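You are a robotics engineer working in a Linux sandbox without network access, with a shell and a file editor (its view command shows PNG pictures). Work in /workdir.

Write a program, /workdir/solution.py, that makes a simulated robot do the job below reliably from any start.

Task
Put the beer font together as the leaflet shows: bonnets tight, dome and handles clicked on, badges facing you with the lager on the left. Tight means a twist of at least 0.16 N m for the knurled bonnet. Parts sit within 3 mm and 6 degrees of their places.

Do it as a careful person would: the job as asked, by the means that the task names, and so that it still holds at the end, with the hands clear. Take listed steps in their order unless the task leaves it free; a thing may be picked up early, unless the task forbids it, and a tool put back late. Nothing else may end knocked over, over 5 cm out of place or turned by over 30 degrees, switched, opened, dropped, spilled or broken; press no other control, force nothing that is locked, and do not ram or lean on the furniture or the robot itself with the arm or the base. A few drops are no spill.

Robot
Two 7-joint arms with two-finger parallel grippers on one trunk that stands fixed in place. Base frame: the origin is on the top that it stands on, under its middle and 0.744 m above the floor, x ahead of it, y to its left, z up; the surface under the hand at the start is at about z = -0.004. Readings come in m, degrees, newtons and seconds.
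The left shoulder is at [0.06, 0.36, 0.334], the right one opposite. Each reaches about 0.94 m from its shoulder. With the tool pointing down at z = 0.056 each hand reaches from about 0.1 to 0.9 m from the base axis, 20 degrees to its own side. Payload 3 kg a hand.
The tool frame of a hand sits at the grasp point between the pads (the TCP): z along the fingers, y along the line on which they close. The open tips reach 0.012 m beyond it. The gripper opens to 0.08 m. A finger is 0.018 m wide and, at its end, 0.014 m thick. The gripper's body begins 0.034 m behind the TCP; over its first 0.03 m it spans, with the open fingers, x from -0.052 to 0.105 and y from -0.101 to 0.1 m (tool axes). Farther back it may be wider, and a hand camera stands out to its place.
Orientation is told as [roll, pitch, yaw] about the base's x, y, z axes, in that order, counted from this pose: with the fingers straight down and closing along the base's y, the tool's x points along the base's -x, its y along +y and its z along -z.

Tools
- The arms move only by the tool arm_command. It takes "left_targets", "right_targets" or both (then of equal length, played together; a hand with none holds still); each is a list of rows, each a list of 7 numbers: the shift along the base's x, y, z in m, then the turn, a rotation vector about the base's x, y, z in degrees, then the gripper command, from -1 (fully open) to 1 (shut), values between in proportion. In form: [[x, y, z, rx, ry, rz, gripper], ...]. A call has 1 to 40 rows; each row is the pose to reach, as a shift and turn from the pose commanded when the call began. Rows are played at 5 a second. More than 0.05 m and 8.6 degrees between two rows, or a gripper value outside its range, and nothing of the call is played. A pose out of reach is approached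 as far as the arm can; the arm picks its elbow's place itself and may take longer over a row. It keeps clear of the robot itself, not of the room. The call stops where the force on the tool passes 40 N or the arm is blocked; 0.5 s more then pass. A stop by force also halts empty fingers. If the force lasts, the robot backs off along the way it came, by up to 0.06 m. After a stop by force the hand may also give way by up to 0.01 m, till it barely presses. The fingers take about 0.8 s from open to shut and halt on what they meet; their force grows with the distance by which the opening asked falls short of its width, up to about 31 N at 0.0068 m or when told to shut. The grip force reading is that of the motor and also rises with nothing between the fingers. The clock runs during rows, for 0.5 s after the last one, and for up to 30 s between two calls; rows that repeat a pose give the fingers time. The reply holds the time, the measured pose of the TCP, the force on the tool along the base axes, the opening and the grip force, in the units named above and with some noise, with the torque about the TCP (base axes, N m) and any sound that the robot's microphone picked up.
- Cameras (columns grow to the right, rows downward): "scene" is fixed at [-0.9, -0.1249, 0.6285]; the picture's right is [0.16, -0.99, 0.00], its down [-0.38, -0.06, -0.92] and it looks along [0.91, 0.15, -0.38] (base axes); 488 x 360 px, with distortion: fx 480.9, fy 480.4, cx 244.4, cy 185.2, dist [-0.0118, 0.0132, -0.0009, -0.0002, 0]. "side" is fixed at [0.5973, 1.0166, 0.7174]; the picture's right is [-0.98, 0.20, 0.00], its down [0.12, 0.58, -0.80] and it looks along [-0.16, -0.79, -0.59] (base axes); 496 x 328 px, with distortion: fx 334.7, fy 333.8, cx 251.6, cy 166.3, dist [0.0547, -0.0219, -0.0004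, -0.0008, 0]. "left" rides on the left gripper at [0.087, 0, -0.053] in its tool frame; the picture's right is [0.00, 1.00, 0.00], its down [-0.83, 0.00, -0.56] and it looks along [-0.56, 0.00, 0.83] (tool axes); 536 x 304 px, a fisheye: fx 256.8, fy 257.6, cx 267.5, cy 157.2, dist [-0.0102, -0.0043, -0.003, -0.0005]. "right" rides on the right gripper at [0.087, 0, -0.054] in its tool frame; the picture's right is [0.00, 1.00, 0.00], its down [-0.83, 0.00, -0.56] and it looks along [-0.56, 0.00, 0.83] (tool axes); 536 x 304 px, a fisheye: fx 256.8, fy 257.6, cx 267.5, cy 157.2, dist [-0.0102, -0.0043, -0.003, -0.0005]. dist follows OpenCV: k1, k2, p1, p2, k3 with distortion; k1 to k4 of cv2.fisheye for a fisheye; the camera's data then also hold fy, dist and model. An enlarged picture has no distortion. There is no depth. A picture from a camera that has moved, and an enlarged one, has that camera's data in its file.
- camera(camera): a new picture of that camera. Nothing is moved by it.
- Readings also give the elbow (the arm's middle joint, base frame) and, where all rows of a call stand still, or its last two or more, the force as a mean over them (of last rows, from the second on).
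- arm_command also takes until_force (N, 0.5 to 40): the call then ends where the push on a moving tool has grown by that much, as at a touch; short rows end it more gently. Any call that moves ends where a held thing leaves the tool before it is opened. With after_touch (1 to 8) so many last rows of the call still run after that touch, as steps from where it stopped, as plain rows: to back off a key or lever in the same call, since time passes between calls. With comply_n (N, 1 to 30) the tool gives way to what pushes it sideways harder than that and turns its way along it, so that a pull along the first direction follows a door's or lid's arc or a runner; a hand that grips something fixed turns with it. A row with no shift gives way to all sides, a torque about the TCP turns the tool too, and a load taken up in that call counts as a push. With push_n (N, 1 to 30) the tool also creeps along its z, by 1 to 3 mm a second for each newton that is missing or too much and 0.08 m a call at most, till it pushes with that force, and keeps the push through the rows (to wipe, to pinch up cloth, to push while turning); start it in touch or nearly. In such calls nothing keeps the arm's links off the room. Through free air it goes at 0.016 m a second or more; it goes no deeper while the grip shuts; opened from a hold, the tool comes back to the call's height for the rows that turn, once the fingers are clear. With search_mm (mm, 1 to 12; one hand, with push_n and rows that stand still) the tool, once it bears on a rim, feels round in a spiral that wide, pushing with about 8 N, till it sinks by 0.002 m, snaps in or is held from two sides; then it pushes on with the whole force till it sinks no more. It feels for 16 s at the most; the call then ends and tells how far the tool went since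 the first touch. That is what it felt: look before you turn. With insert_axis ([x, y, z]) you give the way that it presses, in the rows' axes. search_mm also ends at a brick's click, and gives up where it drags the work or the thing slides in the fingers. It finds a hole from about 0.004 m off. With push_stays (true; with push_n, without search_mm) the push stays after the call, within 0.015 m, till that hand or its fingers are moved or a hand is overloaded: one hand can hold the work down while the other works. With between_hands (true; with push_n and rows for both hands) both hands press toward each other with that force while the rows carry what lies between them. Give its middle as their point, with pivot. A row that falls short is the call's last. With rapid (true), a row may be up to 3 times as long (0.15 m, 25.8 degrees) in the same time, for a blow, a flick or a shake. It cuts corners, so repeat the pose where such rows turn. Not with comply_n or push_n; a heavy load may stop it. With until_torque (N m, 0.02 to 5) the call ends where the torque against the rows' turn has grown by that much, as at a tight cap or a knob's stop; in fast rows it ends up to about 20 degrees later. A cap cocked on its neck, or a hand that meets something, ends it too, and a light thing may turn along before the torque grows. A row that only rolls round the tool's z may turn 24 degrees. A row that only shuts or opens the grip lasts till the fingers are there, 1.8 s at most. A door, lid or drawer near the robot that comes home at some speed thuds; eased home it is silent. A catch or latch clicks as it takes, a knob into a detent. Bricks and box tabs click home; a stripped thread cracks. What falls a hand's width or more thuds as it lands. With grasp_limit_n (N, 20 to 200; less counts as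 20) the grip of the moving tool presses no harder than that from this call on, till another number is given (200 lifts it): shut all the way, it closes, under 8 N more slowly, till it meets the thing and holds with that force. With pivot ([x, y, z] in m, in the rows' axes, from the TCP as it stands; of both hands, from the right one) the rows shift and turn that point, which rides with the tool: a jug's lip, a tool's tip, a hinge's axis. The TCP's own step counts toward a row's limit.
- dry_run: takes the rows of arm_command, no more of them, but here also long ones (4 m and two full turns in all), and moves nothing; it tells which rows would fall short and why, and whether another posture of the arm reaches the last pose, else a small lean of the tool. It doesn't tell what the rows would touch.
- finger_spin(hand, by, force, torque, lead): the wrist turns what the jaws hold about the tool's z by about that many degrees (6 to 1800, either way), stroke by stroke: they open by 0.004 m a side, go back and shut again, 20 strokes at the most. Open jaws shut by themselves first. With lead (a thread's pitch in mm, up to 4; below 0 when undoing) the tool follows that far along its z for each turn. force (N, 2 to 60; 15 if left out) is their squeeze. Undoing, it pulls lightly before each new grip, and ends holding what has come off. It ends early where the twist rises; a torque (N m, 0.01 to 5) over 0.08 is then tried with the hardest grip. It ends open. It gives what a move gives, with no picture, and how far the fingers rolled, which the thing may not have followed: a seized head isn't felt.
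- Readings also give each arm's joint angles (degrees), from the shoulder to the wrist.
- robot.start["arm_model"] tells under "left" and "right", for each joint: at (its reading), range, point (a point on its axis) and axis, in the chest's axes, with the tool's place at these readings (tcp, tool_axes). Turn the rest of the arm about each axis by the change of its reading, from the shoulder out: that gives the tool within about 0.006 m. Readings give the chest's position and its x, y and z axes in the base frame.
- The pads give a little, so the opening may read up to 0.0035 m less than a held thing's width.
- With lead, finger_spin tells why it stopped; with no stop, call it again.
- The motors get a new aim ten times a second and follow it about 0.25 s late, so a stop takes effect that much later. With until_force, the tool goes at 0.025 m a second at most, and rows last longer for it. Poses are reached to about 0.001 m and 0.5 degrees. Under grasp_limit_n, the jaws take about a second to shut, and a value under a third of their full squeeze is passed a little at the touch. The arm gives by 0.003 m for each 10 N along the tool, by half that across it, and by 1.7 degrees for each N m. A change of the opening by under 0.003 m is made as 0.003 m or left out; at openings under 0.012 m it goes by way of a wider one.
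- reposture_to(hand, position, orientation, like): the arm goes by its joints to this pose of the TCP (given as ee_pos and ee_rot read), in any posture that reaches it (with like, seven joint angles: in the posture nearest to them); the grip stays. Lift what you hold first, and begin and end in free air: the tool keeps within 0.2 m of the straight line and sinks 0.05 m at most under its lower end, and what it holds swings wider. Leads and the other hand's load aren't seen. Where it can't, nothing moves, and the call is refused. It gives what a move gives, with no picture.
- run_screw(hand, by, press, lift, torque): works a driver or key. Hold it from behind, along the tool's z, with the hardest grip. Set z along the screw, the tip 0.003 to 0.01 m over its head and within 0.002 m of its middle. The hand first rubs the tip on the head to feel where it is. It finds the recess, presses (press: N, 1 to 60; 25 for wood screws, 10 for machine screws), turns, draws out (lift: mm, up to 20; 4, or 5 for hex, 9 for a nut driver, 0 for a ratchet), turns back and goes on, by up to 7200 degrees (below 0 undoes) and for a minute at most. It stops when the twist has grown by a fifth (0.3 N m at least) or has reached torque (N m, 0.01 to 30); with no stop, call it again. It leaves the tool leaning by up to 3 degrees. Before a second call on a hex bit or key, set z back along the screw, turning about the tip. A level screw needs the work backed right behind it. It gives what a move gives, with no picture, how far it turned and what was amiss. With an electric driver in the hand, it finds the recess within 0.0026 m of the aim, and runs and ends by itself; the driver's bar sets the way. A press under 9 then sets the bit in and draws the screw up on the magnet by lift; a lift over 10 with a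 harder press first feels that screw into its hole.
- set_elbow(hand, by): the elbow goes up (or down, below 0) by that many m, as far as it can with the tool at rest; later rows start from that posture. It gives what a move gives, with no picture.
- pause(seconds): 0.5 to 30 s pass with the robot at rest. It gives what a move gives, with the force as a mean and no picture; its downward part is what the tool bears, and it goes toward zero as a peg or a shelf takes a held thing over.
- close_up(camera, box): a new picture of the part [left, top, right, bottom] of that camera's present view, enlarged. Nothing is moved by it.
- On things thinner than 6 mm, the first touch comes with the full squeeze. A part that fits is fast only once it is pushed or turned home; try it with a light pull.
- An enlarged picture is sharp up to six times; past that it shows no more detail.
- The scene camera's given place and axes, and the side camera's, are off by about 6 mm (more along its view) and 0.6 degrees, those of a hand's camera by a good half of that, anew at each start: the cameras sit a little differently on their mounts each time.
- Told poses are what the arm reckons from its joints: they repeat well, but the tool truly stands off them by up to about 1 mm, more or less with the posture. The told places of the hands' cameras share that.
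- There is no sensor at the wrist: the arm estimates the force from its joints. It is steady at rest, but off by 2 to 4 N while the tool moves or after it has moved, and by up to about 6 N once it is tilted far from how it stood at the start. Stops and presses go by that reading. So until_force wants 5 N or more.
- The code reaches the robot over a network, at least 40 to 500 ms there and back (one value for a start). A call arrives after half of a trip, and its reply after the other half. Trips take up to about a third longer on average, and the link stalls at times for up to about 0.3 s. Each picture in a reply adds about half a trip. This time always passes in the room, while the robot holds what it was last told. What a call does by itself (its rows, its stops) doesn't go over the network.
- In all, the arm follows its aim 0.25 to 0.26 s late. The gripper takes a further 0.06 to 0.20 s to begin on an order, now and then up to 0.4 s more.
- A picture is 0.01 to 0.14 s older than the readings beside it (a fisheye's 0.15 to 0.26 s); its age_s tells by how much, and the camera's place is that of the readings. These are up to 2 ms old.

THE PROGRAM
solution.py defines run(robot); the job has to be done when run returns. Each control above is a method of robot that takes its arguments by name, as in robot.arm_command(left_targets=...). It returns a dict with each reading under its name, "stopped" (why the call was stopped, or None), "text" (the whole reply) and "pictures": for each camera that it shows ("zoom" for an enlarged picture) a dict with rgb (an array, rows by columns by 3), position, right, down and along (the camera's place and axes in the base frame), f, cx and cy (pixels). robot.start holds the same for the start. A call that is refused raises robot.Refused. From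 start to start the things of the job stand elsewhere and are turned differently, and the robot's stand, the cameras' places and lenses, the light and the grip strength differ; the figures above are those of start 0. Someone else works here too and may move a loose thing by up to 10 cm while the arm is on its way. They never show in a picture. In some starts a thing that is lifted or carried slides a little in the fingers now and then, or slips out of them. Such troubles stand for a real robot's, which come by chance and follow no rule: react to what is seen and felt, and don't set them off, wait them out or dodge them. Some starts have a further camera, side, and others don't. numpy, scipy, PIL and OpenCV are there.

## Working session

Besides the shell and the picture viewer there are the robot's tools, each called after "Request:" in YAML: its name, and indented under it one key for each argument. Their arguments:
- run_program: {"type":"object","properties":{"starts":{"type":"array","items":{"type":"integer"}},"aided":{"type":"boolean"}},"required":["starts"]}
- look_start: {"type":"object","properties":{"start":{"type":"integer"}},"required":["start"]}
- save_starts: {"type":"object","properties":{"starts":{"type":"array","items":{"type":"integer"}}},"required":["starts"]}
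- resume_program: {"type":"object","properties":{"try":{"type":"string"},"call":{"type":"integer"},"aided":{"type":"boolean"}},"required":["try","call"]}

Start 0 reads:
time: 0.0
left_ee_pos: [0.479, 0.3373, 0.4072]
left_ee_rot: [0.0, 0.0, 0.0]
left_force: [0.0, 0.0, 0.0]
left_moment: [0.0, 0.0, 0.0]
left_width: 0.0801
left_gripper_force: 0.0
left_joint angles: [1.1, -25.1, 1.8, 133.2, 0.8, 71.8, 2.4]
left_elbow: [0.0011, 0.3591, 0.6552]
right_ee_pos: [0.5757, -0.0625, 0.36]
right_ee_rot: [0.0, 0.0, 0.0]
right_force: [0.0, 0.0, 0.0]
right_moment: [0.0, 0.0, 0.0]
right_width: 0.0801
right_gripper_force: 0.1
right_joint angles: [25.3, 7.1, 4.9, 105.4, -0.7, 67.6, 30.4]
right_elbow: [0.166, -0.302, 0.637]
chest position: [0.0, -0.0001, 0.3341]
chest axes: [[1.0, 0.0004, 0.0], [-0.0004, 1.0, 0.0], [0.0, 0.0, 1.0]]
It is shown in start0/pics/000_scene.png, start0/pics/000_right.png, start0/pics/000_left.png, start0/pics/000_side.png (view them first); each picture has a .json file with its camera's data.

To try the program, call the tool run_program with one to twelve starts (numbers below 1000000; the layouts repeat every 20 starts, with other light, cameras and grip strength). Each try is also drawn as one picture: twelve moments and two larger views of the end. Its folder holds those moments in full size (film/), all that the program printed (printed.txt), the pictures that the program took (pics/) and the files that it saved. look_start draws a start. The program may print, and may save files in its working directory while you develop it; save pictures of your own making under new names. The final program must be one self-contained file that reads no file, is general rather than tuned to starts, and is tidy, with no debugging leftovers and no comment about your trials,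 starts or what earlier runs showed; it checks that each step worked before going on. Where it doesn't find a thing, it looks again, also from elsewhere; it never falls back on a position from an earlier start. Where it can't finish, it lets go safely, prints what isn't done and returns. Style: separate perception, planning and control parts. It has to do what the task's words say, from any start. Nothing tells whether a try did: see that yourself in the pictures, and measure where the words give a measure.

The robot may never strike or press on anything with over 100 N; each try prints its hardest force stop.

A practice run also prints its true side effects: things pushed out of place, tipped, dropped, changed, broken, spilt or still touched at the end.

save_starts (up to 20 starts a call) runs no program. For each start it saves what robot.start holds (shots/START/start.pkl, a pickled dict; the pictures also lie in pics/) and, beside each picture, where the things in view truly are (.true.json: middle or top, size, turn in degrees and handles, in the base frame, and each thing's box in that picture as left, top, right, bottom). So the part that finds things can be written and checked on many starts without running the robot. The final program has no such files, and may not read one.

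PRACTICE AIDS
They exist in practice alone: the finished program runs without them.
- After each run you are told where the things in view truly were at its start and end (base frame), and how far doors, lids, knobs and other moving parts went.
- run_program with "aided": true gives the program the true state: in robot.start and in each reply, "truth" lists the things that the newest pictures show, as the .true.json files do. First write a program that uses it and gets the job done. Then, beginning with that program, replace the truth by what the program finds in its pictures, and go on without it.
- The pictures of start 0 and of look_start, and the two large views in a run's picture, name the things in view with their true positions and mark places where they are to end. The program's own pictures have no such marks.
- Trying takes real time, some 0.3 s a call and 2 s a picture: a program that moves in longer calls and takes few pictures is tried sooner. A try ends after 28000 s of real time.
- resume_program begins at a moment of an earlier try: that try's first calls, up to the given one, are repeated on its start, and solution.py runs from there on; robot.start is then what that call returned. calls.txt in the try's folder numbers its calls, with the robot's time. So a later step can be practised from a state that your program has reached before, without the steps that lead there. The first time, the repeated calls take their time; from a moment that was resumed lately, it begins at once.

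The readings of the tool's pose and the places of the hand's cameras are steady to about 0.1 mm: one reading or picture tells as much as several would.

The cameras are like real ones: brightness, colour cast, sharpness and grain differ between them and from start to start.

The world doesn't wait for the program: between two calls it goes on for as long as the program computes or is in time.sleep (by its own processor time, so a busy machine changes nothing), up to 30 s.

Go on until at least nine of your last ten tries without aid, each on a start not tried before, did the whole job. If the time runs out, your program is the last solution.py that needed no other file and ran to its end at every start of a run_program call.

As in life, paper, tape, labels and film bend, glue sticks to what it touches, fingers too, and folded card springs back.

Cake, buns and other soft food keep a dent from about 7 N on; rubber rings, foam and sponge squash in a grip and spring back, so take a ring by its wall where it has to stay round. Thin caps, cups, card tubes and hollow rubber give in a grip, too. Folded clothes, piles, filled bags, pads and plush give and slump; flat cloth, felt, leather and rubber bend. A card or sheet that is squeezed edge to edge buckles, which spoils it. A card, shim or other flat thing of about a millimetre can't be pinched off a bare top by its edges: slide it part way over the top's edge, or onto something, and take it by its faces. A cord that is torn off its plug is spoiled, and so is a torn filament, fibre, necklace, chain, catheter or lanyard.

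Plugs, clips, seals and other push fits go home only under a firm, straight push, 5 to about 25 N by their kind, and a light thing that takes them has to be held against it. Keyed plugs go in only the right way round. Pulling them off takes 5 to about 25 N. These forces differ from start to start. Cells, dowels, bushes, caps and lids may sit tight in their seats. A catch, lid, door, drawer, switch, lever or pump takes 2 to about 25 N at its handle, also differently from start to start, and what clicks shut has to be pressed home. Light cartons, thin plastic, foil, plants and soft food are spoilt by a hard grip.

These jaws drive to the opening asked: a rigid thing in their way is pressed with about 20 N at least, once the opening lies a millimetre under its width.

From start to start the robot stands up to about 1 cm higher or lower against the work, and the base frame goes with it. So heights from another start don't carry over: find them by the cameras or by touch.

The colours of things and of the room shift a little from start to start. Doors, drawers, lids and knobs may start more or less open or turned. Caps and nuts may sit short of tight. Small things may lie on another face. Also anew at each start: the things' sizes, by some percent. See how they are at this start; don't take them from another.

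```bash
cd /workdir; ls -laR . | head -50; cat start0/pics/*.json
```

```text
.:
total 16
drwxr-xr-x  4 agent agent 4096 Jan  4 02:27 .
drwxr-xr-x 22 root  root  4096 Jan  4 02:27 ..
drwxr-xr-x  2 agent agent 4096 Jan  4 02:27 pics
drwxr-xr-x  3 agent agent 4096 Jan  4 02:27 start0

./pics:
total 8
drwxr-xr-x 2 agent agent 4096 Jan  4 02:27 .
drwxr-xr-x 4 agent agent 4096 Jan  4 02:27 ..

./start0:
total 12
drwxr-xr-x 3 agent agent 4096 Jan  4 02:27 .
drwxr-xr-x 4 agent agent 4096 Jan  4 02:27 ..
drwxr-xr-x 2 agent agent 4096 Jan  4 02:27 pics

./start0/pics:
total 1156
drwxr-xr-x 2 agent agent   4096 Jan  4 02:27 .
drwxr-xr-x 3 agent agent   4096 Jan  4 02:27 ..
-rw-r--r-- 1 agent agent    273 Jan  1  1970 000_left.json
-rw-r--r-- 1 agent agent 293748 Jan  1  1970 000_left.png
-rw-r--r-- 1 agent agent    274 Jan  1  1970 000_right.json
-rw-r--r-- 1 agent agent 262966 Jan  1  1970 000_right.png
-rw-r--r-- 1 agent agent    275 Jan  1  1970 000_scene.json
-rw-r--r-- 1 agent agent 316881 Jan  1  1970 000_scene.png
-rw-r--r-- 1 agent agent    278 Jan  1  1970 000_side.json
-rw-r--r-- 1 agent agent 275991 Jan  1  1970 000_side.png
{"position": [0.3924, 0.3369, 0.4606], "right": [-0.0015, 1.0, 0.0009], "down": [0.8265, 0.0008, 0.5629], "along": [0.5629, 0.0016, -0.8265], "f": 256.8, "cx": 267.5, "cy": 157.2, "fy": 257.6, "dist": [-0.0102, -0.0043, -0.003, -0.0005], "model": "fisheye", "age_s": 0.164}{"position": [0.4902, -0.0623, 0.4128], "right": [-0.0019, 1.0, 0.0011], "down": [0.8269, 0.0009, 0.5625], "along": [0.5625, 0.0019, -0.8269], "f": 256.8, "cx": 267.5, "cy": 157.2, "fy": 257.6, "dist": [-0.0102, -0.0043, -0.003, -0.0005], "model": "fisheye", "age_s": 0.217}{"position": [-0.9, -0.1249, 0.6285], "right": [0.1577, -0.9875, 0.0], "down": [-0.3754, -0.06, -0.9249], "along":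 [0.9133, 0.1459, -0.3802], "f": 480.9, "cx": 244.4, "cy": 185.2, "fy": 480.4, "dist": [-0.0118, 0.0132, -0.0009, -0.0002, 0], "model": "radial", "age_s": 0.093}{"position": [0.5973, 1.0166, 0.7174], "right": [-0.9788, 0.2048, 0.0], "down": [0.1217, 0.5817, -0.8043], "along": [-0.1647, -0.7872, -0.5943], "f": 334.7, "cx": 251.6, "cy": 166.3, "fy": 333.8, "dist": [0.0547, -0.0219, -0.0004, -0.0008, 0], "model": "radial", "age_s": 0.086}
```

View /workdir/start0/pics/000_scene.png

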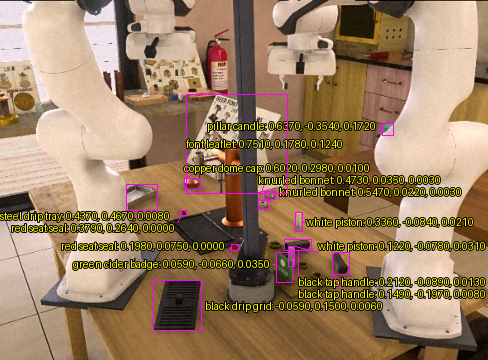

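View /workdir/start0/pics/000_right.png

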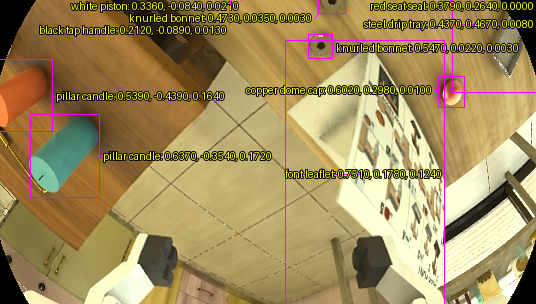

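View /workdir/start0/pics/000_left.png

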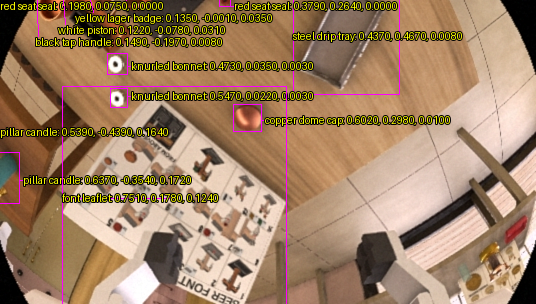

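View /workdir/start0/pics/000_side.png

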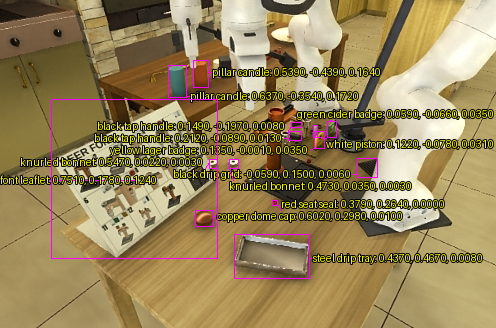

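Request:
save_starts:
  starts: [0,1,2,3,4,5,6,7,8,9,10,11,12,13,14,15,16,17,18,19]

```text
shots/0: start.pkl, pics/000_scene.true.json, pics/000_right.true.json, pics/000_left.true.json, pics/000_side.true.json
shots/1: start.pkl, pics/000_scene.true.json, pics/000_right.true.json, pics/000_left.true.json, pics/000_side.true.json
shots/2: start.pkl, pics/000_scene.true.json, pics/000_right.true.json, pics/000_left.true.json, pics/000_side.true.json
shots/3: start.pkl, pics/000_scene.true.json, pics/000_right.true.json, pics/000_left.true.json, pics/000_side.true.json
shots/4: start.pkl, pics/000_scene.true.json, pics/000_right.true.json, pics/000_left.true.json, pics/000_side.true.json
shots/5: start.pkl, pics/000_scene.true.json, pics/000_right.true.json, pics/000_left.true.json, pics/000_side.true.json
shots/6: start.pkl, pics/000_scene.true.json, pics/000_right.true.json, pics/000_left.true.json, pics/000_side.true.json
shots/7: start.pkl, pics/000_scene.true.json, pics/000_right.true.json, pics/000_left.true.json, pics/000_side.true.json
shots/8: start.pkl, pics/000_scene.true.json, pics/000_right.true.json, pics/000_left.true.json, pics/000_side.true.json
shots/9: start.pkl, pics/000_scene.true.json, pics/000_right.true.json, pics/000_left.true.json, pics/000_side.true.json
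shots/10: start.pkl, pics/000_scene.true.json, pics/000_right.true.json, pics/000_left.true.json, pics/000_side.true.json
shots/11: start.pkl, pics/000_scene.true.json, pics/000_right.true.json, pics/000_left.true.json, pics/000_side.true.json
shots/12: start.pkl, pics/000_scene.true.json, pics/000_right.true.json, pics/000_left.true.json, pics/000_side.true.json
shots/13: start.pkl, pics/000_scene.true.json, pics/000_right.true.json, pics/000_left.true.json, pics/000_side.true.json
shots/14: start.pkl, pics/000_scene.true.json, pics/000_right.true.json, pics/000_left.true.json, pics/000_side.true.json
shots/15: start.pkl, pics/000_scene.true.json, pics/000_right.true.json, pics/000_left.true.json, pics/000_side.true.json
shots/16: start.pkl, pics/000_scene.true.json, pics/000_right.true.json, pics/000_left.true.json, pics/000_side.true.json
shots/17: start.pkl, pics/000_scene.true.json, pics/000_right.true.json, pics/000_left.true.json, pics/000_side.true.json
shots/18: start.pkl, pics/000_scene.true.json, pics/000_right.true.json, pics/000_left.true.json, pics/000_side.true.json
shots/19: start.pkl, pics/000_scene.true.json, pics/000_right.true.json, pics/000_left.true.json, pics/000_side.true.json
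```

```bash
cd /workdir; ls -R shots/0; for f in shots/0/pics/*.true.json; do echo $f; cat $f; echo; done; python3 -c "
import pickle
d=pickle.load(open('shots/0/start.pkl','rb'))
for k,v in d.items():
    if k=='pictures':
        for c,p in v.items(): print(c,{a:(b.shape if a=='rgb' else b) for a,b in p.items()})
    else: print(k,repr(v))
"; nproc; free -g; python3 -V; pip list 2>/dev/null
```

```text
shots/0:
pics
start.pkl

shots/0/pics:
000_left.json
000_left.png
000_left.true.json
000_right.json
000_right.png
000_right.true.json
000_scene.json
000_scene.png
000_scene.true.json
000_side.json
000_side.png
000_side.true.json
shots/0/pics/000_left.true.json
{"time_s": 0.0, "things": [{"name": "steel drip tray", "centre": [0.437, 0.467, 0.008], "size": [0.181, 0.091, 0.024], "yaw": 157.0, "tilt": 0, "foot_top_z": [-0.004, 0.02], "box": [293, -24, 399, 94]}, {"name": "black drip grid", "centre": [-0.059, 0.15, 0.006], "size": [0.173, 0.083, 0.02], "yaw": -170.0, "tilt": 0, "foot_top_z": [-0.004, 0.016]}, {"name": "red seat seal", "centre": [0.198, 0.075, 0.0], "size": [0.016, 0.015, 0.009], "yaw": 0.0, "tilt": 0, "foot_top_z": [-0.004, 0.005], "box": [118, -76, 134, -63]}, {"name": "white piston", "centre": [0.336, -0.084, 0.021], "size": [0.016, 0.016, 0.05], "yaw": -158.0, "tilt": 0, "foot_top_z": [-0.004, 0.046]}, {"name": "yellow lager badge", "centre": [0.135, -0.001, 0.035], "size": [0.052, 0.008, 0.058], "yaw": -139.0, "tilt": 0, "foot_top_z": [0.006, 0.064], "box": [75, -95, 111, -65]}, {"name": "red seat seal", "centre": [0.379, 0.264, 0.0], "size": [0.016, 0.015, 0.009], "yaw": 91.0, "tilt": 0, "foot_top_z": [-0.004, 0.005], "box": [219, -5, 230, 6]}, {"name": "white piston", "centre": [0.122, -0.078, 0.031], "size": [0.016, 0.016, 0.05], "yaw": 108.0, "tilt":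 0, "foot_top_z": [0.006, 0.056], "box": [58, -76, 73, -63]}, {"name": "green cider badge", "centre": [0.059, -0.066, 0.035], "size": [0.052, 0.008, 0.058], "yaw": -139.0, "tilt": 0, "foot_top_z": [0.006, 0.064]}, {"name": "knurled bonnet", "centre": [0.473, 0.035, 0.003], "size": [0.034, 0.034, 0.015], "yaw": -125.0, "tilt": 0, "foot_top_z": [-0.004, 0.011], "box": [107, 53, 127, 74]}, {"name": "black tap handle", "centre": [0.212, -0.089, 0.013], "size": [0.026, 0.026, 0.073], "yaw": 16.0, "tilt": 98, "foot_top_z": [-0.008, 0.035]}, {"name": "knurled bonnet", "centre": [0.547, 0.022, 0.003], "size": [0.034, 0.034, 0.015], "yaw": -35.0, "tilt": 0, "foot_top_z": [-0.004, 0.011], "box": [110, 88, 127, 107]}, {"name": "black tap handle", "centre": [0.149, -0.197, 0.008], "size": [0.026, 0.026, 0.073], "yaw": 105.0, "tilt": 87, "foot_top_z": [-0.012, 0.028], "box": [35, -46, 41, -38]}, {"name": "copper dome cap", "centre": [0.602, 0.298, 0.01], "size": [0.052, 0.052, 0.028], "yaw": 168.0, "tilt": 0, "foot_top_z": [-0.004, 0.024], "box": [233, 104, 261, 131]}, {"name": "pillar candle", "centre": [0.637, -0.354, 0.172], "size": [0.06, 0.06, 0.113], "yaw": 41.0, "tilt": 0, "foot_top_z": [0.116, 0.229], "box": [-16, 152, 19, 203]}, {"name": "font leaflet", "centre": [0.751, 0.178, 0.124], "size": [0.405, 0.186, 0.256], "yaw": -137.0, "tilt": 0, "foot_top_z": [-0.004, 0.252], "box": [62, 86, 286, 313]}, {"name": "pillar candle", "centre": [0.539, -0.439, 0.164], "size": [0.06, 0.06, 0.097], "yaw": 41.0, "tilt": 0, "foot_top_z": [0.116, 0.213], "box": [-16, 122, -7, 147]}]}
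shots/0/pics/000_right.true.json
{"time_s": 0.0, "things": [{"name": "steel drip tray", "centre": [0.437, 0.467, 0.008], "size": [0.181, 0.091, 0.024], "yaw": 157.0, "tilt": 0, "foot_top_z": [-0.004, 0.02], "box": [452, -44, 545, 92]}, {"name": "black drip grid", "centre": [-0.059, 0.15, 0.006], "size": [0.173, 0.083, 0.02], "yaw": -170.0, "tilt": 0, "foot_top_z": [-0.004, 0.016]}, {"name": "red seat seal", "centre": [0.198, 0.075, 0.0], "size": [0.016, 0.015, 0.009], "yaw": 0.0, "tilt": 0, "foot_top_z": [-0.004, 0.005]}, {"name": "white piston", "centre": [0.336, -0.084, 0.021], "size": [0.016, 0.016, 0.05], "yaw": -158.0, "tilt": 0, "foot_top_z": [-0.004, 0.046], "box": [245, -93, 259, -76]}, {"name": "yellow lager badge", "centre": [0.135, -0.001, 0.035], "size": [0.052, 0.008, 0.058], "yaw": -139.0, "tilt": 0, "foot_top_z": [0.006, 0.064]}, {"name": "red seat seal", "centre": [0.379, 0.264, 0.0], "size": [0.016, 0.015, 0.009], "yaw": 91.0, "tilt": 0, "foot_top_z": [-0.004, 0.005], "box": [443, -30, 458, -15]}, {"name": "white piston", "centre": [0.122, -0.078, 0.031], "size": [0.016, 0.016, 0.05], "yaw": 108.0, "tilt": 0, "foot_top_z": [0.006, 0.056]}, {"name": "green cider badge", "centre": [0.059, -0.066, 0.035], "size": [0.052, 0.008, 0.058], "yaw": -139.0, "tilt": 0, "foot_top_z": [0.006, 0.064]}, {"name": "knurled bonnet", "centre": [0.473, 0.035, 0.003], "size": [0.034, 0.034, 0.015], "yaw": -125.0, "tilt": 0, "foot_top_z": [-0.004, 0.011], "box": [318, -11, 345, 13]}, {"name": "black tap handle", "centre": [0.212, -0.089, 0.013], "size": [0.026, 0.026, 0.073], "yaw": 16.0, "tilt": 98, "foot_top_z": [-0.008, 0.035], "box": [233, -126, 241, -125]}, {"name": "knurled bonnet", "centre": [0.547, 0.022, 0.003], "size": [0.034, 0.034, 0.015], "yaw": -35.0, "tilt": 0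, "foot_top_z": [-0.004, 0.011], "box": [308, 34, 332, 58]}, {"name": "black tap handle", "centre": [0.149, -0.197, 0.008], "size": [0.026, 0.026, 0.073], "yaw": 105.0, "tilt": 87, "foot_top_z": [-0.012, 0.028]}, {"name": "copper dome cap", "centre": [0.602, 0.298, 0.01], "size": [0.052, 0.052, 0.028], "yaw": 168.0, "tilt": 0, "foot_top_z": [-0.004, 0.024], "box": [438, 76, 464, 107]}, {"name": "pillar candle", "centre": [0.637, -0.354, 0.172], "size": [0.06, 0.06, 0.113], "yaw": 41.0, "tilt": 0, "foot_top_z": [0.116, 0.229], "box": [30, 114, 99, 197]}, {"name": "font leaflet", "centre": [0.751, 0.178, 0.124], "size": [0.405, 0.186, 0.256], "yaw": -137.0, "tilt": 0, "foot_top_z": [-0.004, 0.252], "box": [285, 40, 444, 311]}, {"name": "pillar candle", "centre": [0.539, -0.439, 0.164], "size": [0.06, 0.06, 0.097], "yaw": 41.0, "tilt": 0, "foot_top_z": [0.116, 0.213], "box": [-15, 59, 52, 131]}]}
shots/0/pics/000_scene.true.json
{"time_s": 0.0, "things": [{"name": "steel drip tray", "centre": [0.437, 0.467, 0.008], "size": [0.181, 0.091, 0.024], "yaw": 157.0, "tilt": 0, "foot_top_z": [-0.004, 0.02], "box": [126, 184, 157, 210]}, {"name": "black drip grid", "centre": [-0.059, 0.15, 0.006], "size": [0.173, 0.083, 0.02], "yaw": -170.0, "tilt": 0, "foot_top_z": [-0.004, 0.016], "box": [153, 280, 201, 330]}, {"name": "red seat seal", "centre": [0.198, 0.075, 0.0], "size": [0.016, 0.015, 0.009], "yaw": 0.0, "tilt": 0, "foot_top_z": [-0.004, 0.005], "box": [231, 244, 238, 250]}, {"name": "white piston", "centre": [0.336, -0.084, 0.021], "size": [0.016, 0.016, 0.05], "yaw": -158.0, "tilt": 0, "foot_top_z": [-0.004, 0.046], "box": [295, 212, 302, 231]}, {"name": "yellow lager badge", "centre": [0.135, -0.001, 0.035], "size": [0.052, 0.008, 0.058], "yaw": -139.0, "tilt": 0, "foot_top_z":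 [0.006, 0.064]}, {"name": "red seat seal", "centre": [0.379, 0.264, 0.0], "size": [0.016, 0.015, 0.009], "yaw": 91.0, "tilt": 0, "foot_top_z": [-0.004, 0.005], "box": [181, 210, 186, 215]}, {"name": "white piston", "centre": [0.122, -0.078, 0.031], "size": [0.016, 0.016, 0.05], "yaw": 108.0, "tilt": 0, "foot_top_z": [0.006, 0.056], "box": [288, 246, 294, 266]}, {"name": "green cider badge", "centre": [0.059, -0.066, 0.035], "size": [0.052, 0.008, 0.058], "yaw": -139.0, "tilt": 0, "foot_top_z": [0.006, 0.064], "box": [276, 252, 292, 282]}, {"name": "knurled bonnet", "centre": [0.473, 0.035, 0.003], "size": [0.034, 0.034, 0.015], "yaw": -125.0, "tilt": 0, "foot_top_z": [-0.004, 0.011], "box": [258, 200, 268, 209]}, {"name": "black tap handle", "centre": [0.212, -0.089, 0.013], "size": [0.026, 0.026, 0.073], "yaw": 16.0, "tilt": 98, "foot_top_z": [-0.008, 0.035], "box": [284, 239, 311, 250]}, {"name": "knurled bonnet", "centre": [0.547, 0.022, 0.003], "size": [0.034, 0.034, 0.015], "yaw": -35.0, "tilt": 0, "foot_top_z": [-0.004, 0.011], "box": [264, 191, 275, 199]}, {"name": "black tap handle", "centre": [0.149, -0.197, 0.008], "size": [0.026, 0.026, 0.073], "yaw": 105.0, "tilt": 87, "foot_top_z": [-0.012, 0.028], "box": [332, 252, 349, 274]}, {"name": "copper dome cap", "centre": [0.602, 0.298, 0.01], "size": [0.052, 0.052, 0.028], "yaw": 168.0, "tilt": 0, "foot_top_z": [-0.004, 0.024], "box": [184, 178, 200, 189]}, {"name": "pillar candle", "centre": [0.637, -0.354, 0.172], "size": [0.06, 0.06, 0.113], "yaw": 41.0, "tilt": 0, "foot_top_z": [0.116, 0.229], "box": [382, 123, 393, 135]}, {"name": "font leaflet", "centre": [0.751, 0.178, 0.124], "size": [0.405, 0.186, 0.256], "yaw": -137.0, "tilt": 0, "foot_top_z": [-0.004, 0.252], "box": [186, 94, 287, 193]}, {"name": "pillar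 candle", "centre": [0.539, -0.439, 0.164], "size": [0.06, 0.06, 0.097], "yaw": 41.0, "tilt": 0, "foot_top_z": [0.116, 0.213]}]}
shots/0/pics/000_side.true.json
{"time_s": 0.0, "things": [{"name": "steel drip tray", "centre": [0.437, 0.467, 0.008], "size": [0.181, 0.091, 0.024], "yaw": 157.0, "tilt": 0, "foot_top_z": [-0.004, 0.02], "box": [234, 234, 309, 278]}, {"name": "black drip grid", "centre": [-0.059, 0.15, 0.006], "size": [0.173, 0.083, 0.02], "yaw": -170.0, "tilt": 0, "foot_top_z": [-0.004, 0.016], "box": [357, 158, 377, 177]}, {"name": "red seat seal", "centre": [0.198, 0.075, 0.0], "size": [0.016, 0.015, 0.009], "yaw": 0.0, "tilt": 0, "foot_top_z": [-0.004, 0.005]}, {"name": "white piston", "centre": [0.336, -0.084, 0.021], "size": [0.016, 0.016, 0.05], "yaw": -158.0, "tilt": 0, "foot_top_z": [-0.004, 0.046]}, {"name": "yellow lager badge", "centre": [0.135, -0.001, 0.035], "size": [0.052, 0.008, 0.058], "yaw": -139.0, "tilt": 0, "foot_top_z": [0.006, 0.064], "box": [314, 131, 324, 148]}, {"name": "red seat seal", "centre": [0.379, 0.264, 0.0], "size": [0.016, 0.015, 0.009], "yaw": 91.0, "tilt": 0, "foot_top_z": [-0.004, 0.005], "box": [272, 200, 277, 205]}, {"name": "white piston", "centre": [0.122, -0.078, 0.031], "size": [0.016, 0.016, 0.05], "yaw": 108.0, "tilt": 0, "foot_top_z": [0.006, 0.056], "box": [313, 125, 317, 137]}, {"name": "green cider badge", "centre": [0.059, -0.066, 0.035], "size": [0.052, 0.008, 0.058], "yaw": -139.0, "tilt": 0, "foot_top_z": [0.006, 0.064], "box": [327, 121, 336, 137]}, {"name": "knurled bonnet", "centre": [0.473, 0.035, 0.003], "size": [0.034, 0.034, 0.015], "yaw": -125.0, "tilt": 0, "foot_top_z": [-0.004, 0.011], "box": [229, 159, 238, 168]}, {"name": "black tap handle", "centre": [0.212, -0.089, 0.013], "size": [0.026, 0.026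, 0.073], "yaw": 16.0, "tilt": 98, "foot_top_z": [-0.008, 0.035], "box": [288, 131, 301, 140]}, {"name": "knurled bonnet", "centre": [0.547, 0.022, 0.003], "size": [0.034, 0.034, 0.015], "yaw": -35.0, "tilt": 0, "foot_top_z": [-0.004, 0.011], "box": [209, 159, 217, 168]}, {"name": "black tap handle", "centre": [0.149, -0.197, 0.008], "size": [0.026, 0.026, 0.073], "yaw": 105.0, "tilt": 87, "foot_top_z": [-0.012, 0.028], "box": [291, 122, 301, 127]}, {"name": "copper dome cap", "centre": [0.602, 0.298, 0.01], "size": [0.052, 0.052, 0.028], "yaw": 168.0, "tilt": 0, "foot_top_z": [-0.004, 0.024], "box": [195, 210, 213, 226]}, {"name": "pillar candle", "centre": [0.637, -0.354, 0.172], "size": [0.06, 0.06, 0.113], "yaw": 41.0, "tilt": 0, "foot_top_z": [0.116, 0.229], "box": [168, 65, 186, 97]}, {"name": "font leaflet", "centre": [0.751, 0.178, 0.124], "size": [0.405, 0.186, 0.256], "yaw": -137.0, "tilt": 0, "foot_top_z": [-0.004, 0.252], "box": [51, 99, 217, 258]}, {"name": "pillar candle", "centre": [0.539, -0.439, 0.164], "size": [0.06, 0.06, 0.097], "yaw": 41.0, "tilt": 0, "foot_top_z": [0.116, 0.213], "box": [193, 60, 208, 87]}]}
stopped None
text 'time: 0.0\nleft_ee_pos: [0.479, 0.3373, 0.4072]\nleft_ee_rot: [0.0, 0.0, 0.0]\nleft_force: [0.0, 0.0, 0.0]\nleft_moment: [0.0, 0.0, 0.0]\nleft_width: 0.0801\nleft_gripper_force: 0.0\nleft_joint angles: [1.1, -25.1, 1.8, 133.2, 0.8, 71.8, 2.4]\nleft_elbow: [0.0011, 0.3591, 0.6552]\nright_ee_pos: [0.5757, -0.0625, 0.36]\nright_ee_rot: [0.0, 0.0, 0.0]\nright_force: [0.0, 0.0, 0.0]\nright_moment: [0.0, 0.0, 0.0]\nright_width: 0.0801\nright_gripper_force: 0.1\nright_joint angles: [25.3, 7.1, 4.9, 105.4, -0.7, 67.6, 30.4]\nright_elbow: [0.166, -0.302, 0.637]\nchest position: [0.0, -0.0001, 0.3341]\nchest axes: [[1.0, 0.0004, 0.0], [-0.0004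, 1.0, 0.0], [0.0, 0.0, 1.0]]'
time 0.0
left_ee_pos [0.479, 0.3373, 0.4072]
left_ee_rot [0.0, 0.0, 0.0]
left_force [0.0, 0.0, 0.0]
left_moment [0.0, 0.0, 0.0]
left_width 0.0801
left_gripper_force 0.0
left_joint angles [1.1, -25.1, 1.8, 133.2, 0.8, 71.8, 2.4]
left_elbow [0.0011, 0.3591, 0.6552]
right_ee_pos [0.5757, -0.0625, 0.36]
right_ee_rot [0.0, 0.0, 0.0]
right_force [0.0, 0.0, 0.0]
right_moment [0.0, 0.0, 0.0]
right_width 0.0801
right_gripper_force 0.1
right_joint angles [25.3, 7.1, 4.9, 105.4, -0.7, 67.6, 30.4]
right_elbow [0.166, -0.302, 0.637]
chest position [0.0, -0.0001, 0.3341]
chest axes [[1.0, 0.0004, 0.0], [-0.0004, 1.0, 0.0], [0.0, 0.0, 1.0]]
scene {'position': array([-0.9   , -0.1249,  0.6285]), 'right': array([ 0.1577, -0.9875,  0.    ]), 'down': array([-0.3754, -0.06  , -0.9249]), 'along': array([ 0.9133,  0.1459, -0.3802]), 'f': 480.9, 'cx': 244.4, 'cy': 185.2, 'fy': 480.4, 'dist': array([-0.0118,  0.0132, -0.0009, -0.0002,  0.    ]), 'model': 'radial', 'age_s': 0.093, 'rgb': (360, 488, 3)}
right {'position': array([ 0.4902, -0.0623,  0.4128]), 'right': array([-0.0019,  1.    ,  0.0011]), 'down': array([0.8269, 0.0009, 0.5625]), 'along': array([ 0.5625,  0.0019, -0.8269]), 'f': 256.8, 'cx': 267.5, 'cy': 157.2, 'fy': 257.6, 'dist': array([-0.0102, -0.0043, -0.003 , -0.0005]), 'model': 'fisheye', 'age_s': 0.217, 'rgb': (304, 536, 3)}
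left {'position': array([0.3924, 0.3369, 0.4606]), 'right': array([-1.5e-03,  1.0e+00,  9.0e-04]), 'down': array([8.265e-01, 8.000e-04, 5.629e-01]), 'along': array([ 0.5629,  0.0016, -0.8265]), 'f': 256.8, 'cx': 267.5, 'cy': 157.2, 'fy': 257.6, 'dist': array([-0.0102, -0.0043, -0.003 , -0.0005]), 'model': 'fisheye', 'age_s': 0.164, 'rgb': (304, 536, 3)}
side {'position': array([0.5973, 1.0166, 0.7174]), 'right': array([-0.9788,  0.2048,  0.    ]), 'down': array([ 0.1217,  0.5817, -0.8043]), 'along': array([-0.1647, -0.7872, -0.5943]), 'f': 334.7, 'cx': 251.6, 'cy': 166.3, 'fy': 333.8, 'dist': array([ 0.0547, -0.0219, -0.0004, -0.0008,  0.    ]), 'model': 'radial', 'age_s': 0.086, 'rgb': (328, 496, 3)}
arm_model {'left': {'at': [1.09, -25.09, 1.76, 133.19, 0.81, 71.84, 2.42], 'range': [[-164.0, 164.0], [-99.0, 99.0], [-164.0, 164.0], [6.0, 174.0], [-164.0, 164.0], [-33.0, 179.0], [-209.0, 119.0]], 'point': [[0.06, 0.36, 0.0], [0.06, 0.36, 0.0], [-0.0739, 0.3625, 0.2862], [0.0007, 0.3586, 0.3212], [0.3909, 0.3408, 0.2802], [0.3909, 0.3408, 0.2802], [0.4789, 0.337, 0.1733]], 'axis': [[0.0, 0.0, -1.0], [0.019, 0.9998, 0.0], [0.4239, -0.0081, -0.9057], [0.0469, 0.9988, 0.013], [-0.9496, 0.0405, 0.3109], [0.0425, 0.9991, -0.0004], [-0.0008, 0.0004, 1.0]], 'slides': [False, False, False, False, False, False, False], 'tcp': [0.479, 0.337, 0.0733], 'tool_axes': [[-1.0, 0.0002, -0.0008], [0.0002, 1.0, -0.0004], [0.0008, -0.0004, -1.0]]}, 'right': {'at': [25.3, 7.09, 4.9, 105.38, -0.65, 67.55, 30.4], 'range': [[-164.0, 164.0], [-99.0, 99.0], [-164.0, 164.0], [6.0, 174.0], [-164.0, 164.0], [-33.0, 179.0], [-209.0, 119.0]], 'point': [[0.06, -0.36, 0.0], [0.06, -0.36, 0.0], [0.0953, -0.3433, 0.3136], [0.166, -0.3021, 0.3035], [0.4997, -0.1073, 0.2331], [0.4997, -0.1073, 0.2331], [0.5756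, -0.0627, 0.1261]], 'axis': [[0.0, 0.0, 1.0], [-0.4273, 0.9041, 0.0], [0.1117, 0.0528, 0.9923], [-0.5024, 0.8645, 0.0106], [0.797, 0.4679, -0.3819], [-0.5062, 0.8624, 0.0], [-0.0001, 0.0, -1.0]], 'slides': [False, False, False, False, False, False, False], 'tcp': [0.5756, -0.0627, 0.0261], 'tool_axes': [[-1.0, -0.0002, 0.0001], [-0.0002, 1.0, 0.0], [-0.0001, 0.0, -1.0]]}}
2
               total        used        free      shared  buff/cache   available
Mem:               3           0           3           0           0           3
Swap:              0           0           0
Python 3.13.15
```

```bash
cd /workdir; mkdir -p dev v; python3 -c "
import numpy, scipy, cv2, PIL
print(numpy.__version__, scipy.__version__, cv2.__version__, PIL.__version__)
"; which gcc g++ cc; python3 -c "import matplotlib" ; cat > dev/mont.py <<'E'
import cv2,sys,numpy as np
def mont(files,out,cols=2,scale=1.0):
    ims=[cv2.imread(f) if isinstance(f,str) else f for f in files]
    ims=[cv2.resize(i,None,fx=scale,fy=scale,interpolation=cv2.INTER_CUBIC) for i in ims]
    h=max(i.shape[0] for i in ims);w=max(i.shape[1] for i in ims)
    rows=(len(ims)+cols-1)//cols
    M=np.zeros((rows*h,cols*w,3),np.uint8)
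    for k,i in enumerate(ims):
        M[k//cols*h:k//cols*h+i.shape[0],k%cols*w:k%cols*w+i.shape[1]]=i
    cv2.imwrite(out,M)
if __name__=='__main__':
    mont(sys.argv[4:],sys.argv[1],int(sys.argv[2]),float(sys.argv[3]))
E
python3 dev/mont.py v/a.png 2 1.8 shots/0/pics/000_{scene,side,left,right}.png
python3 dev/mont.py v/b.png 4 1 shots/{1,2,3,4,5,6,7,8,9,10,11,12}/pics/000_scene.png
python3 dev/mont.py v/c.png 4 1 shots/{1,2,3,4,5,6,7,8,9,10,11,12}/pics/000_side.png
```

```text
2.3.5 1.16.1 4.12.0 12.3.0which: no gcc in (/usr/local/sbin:/usr/local/bin:/usr/sbin:/usr/bin:/sbin:/bin)
which: no g++ in (/usr/local/sbin:/usr/local/bin:/usr/sbin:/usr/bin:/sbin:/bin)
which: no cc in (/usr/local/sbin:/usr/local/bin:/usr/sbin:/usr/bin:/sbin:/bin)
Traceback (most recent call last):
  File "<string>", line 1, in <module>
    import matplotlib
ModuleNotFoundError: No module named 'matplotlib'
```

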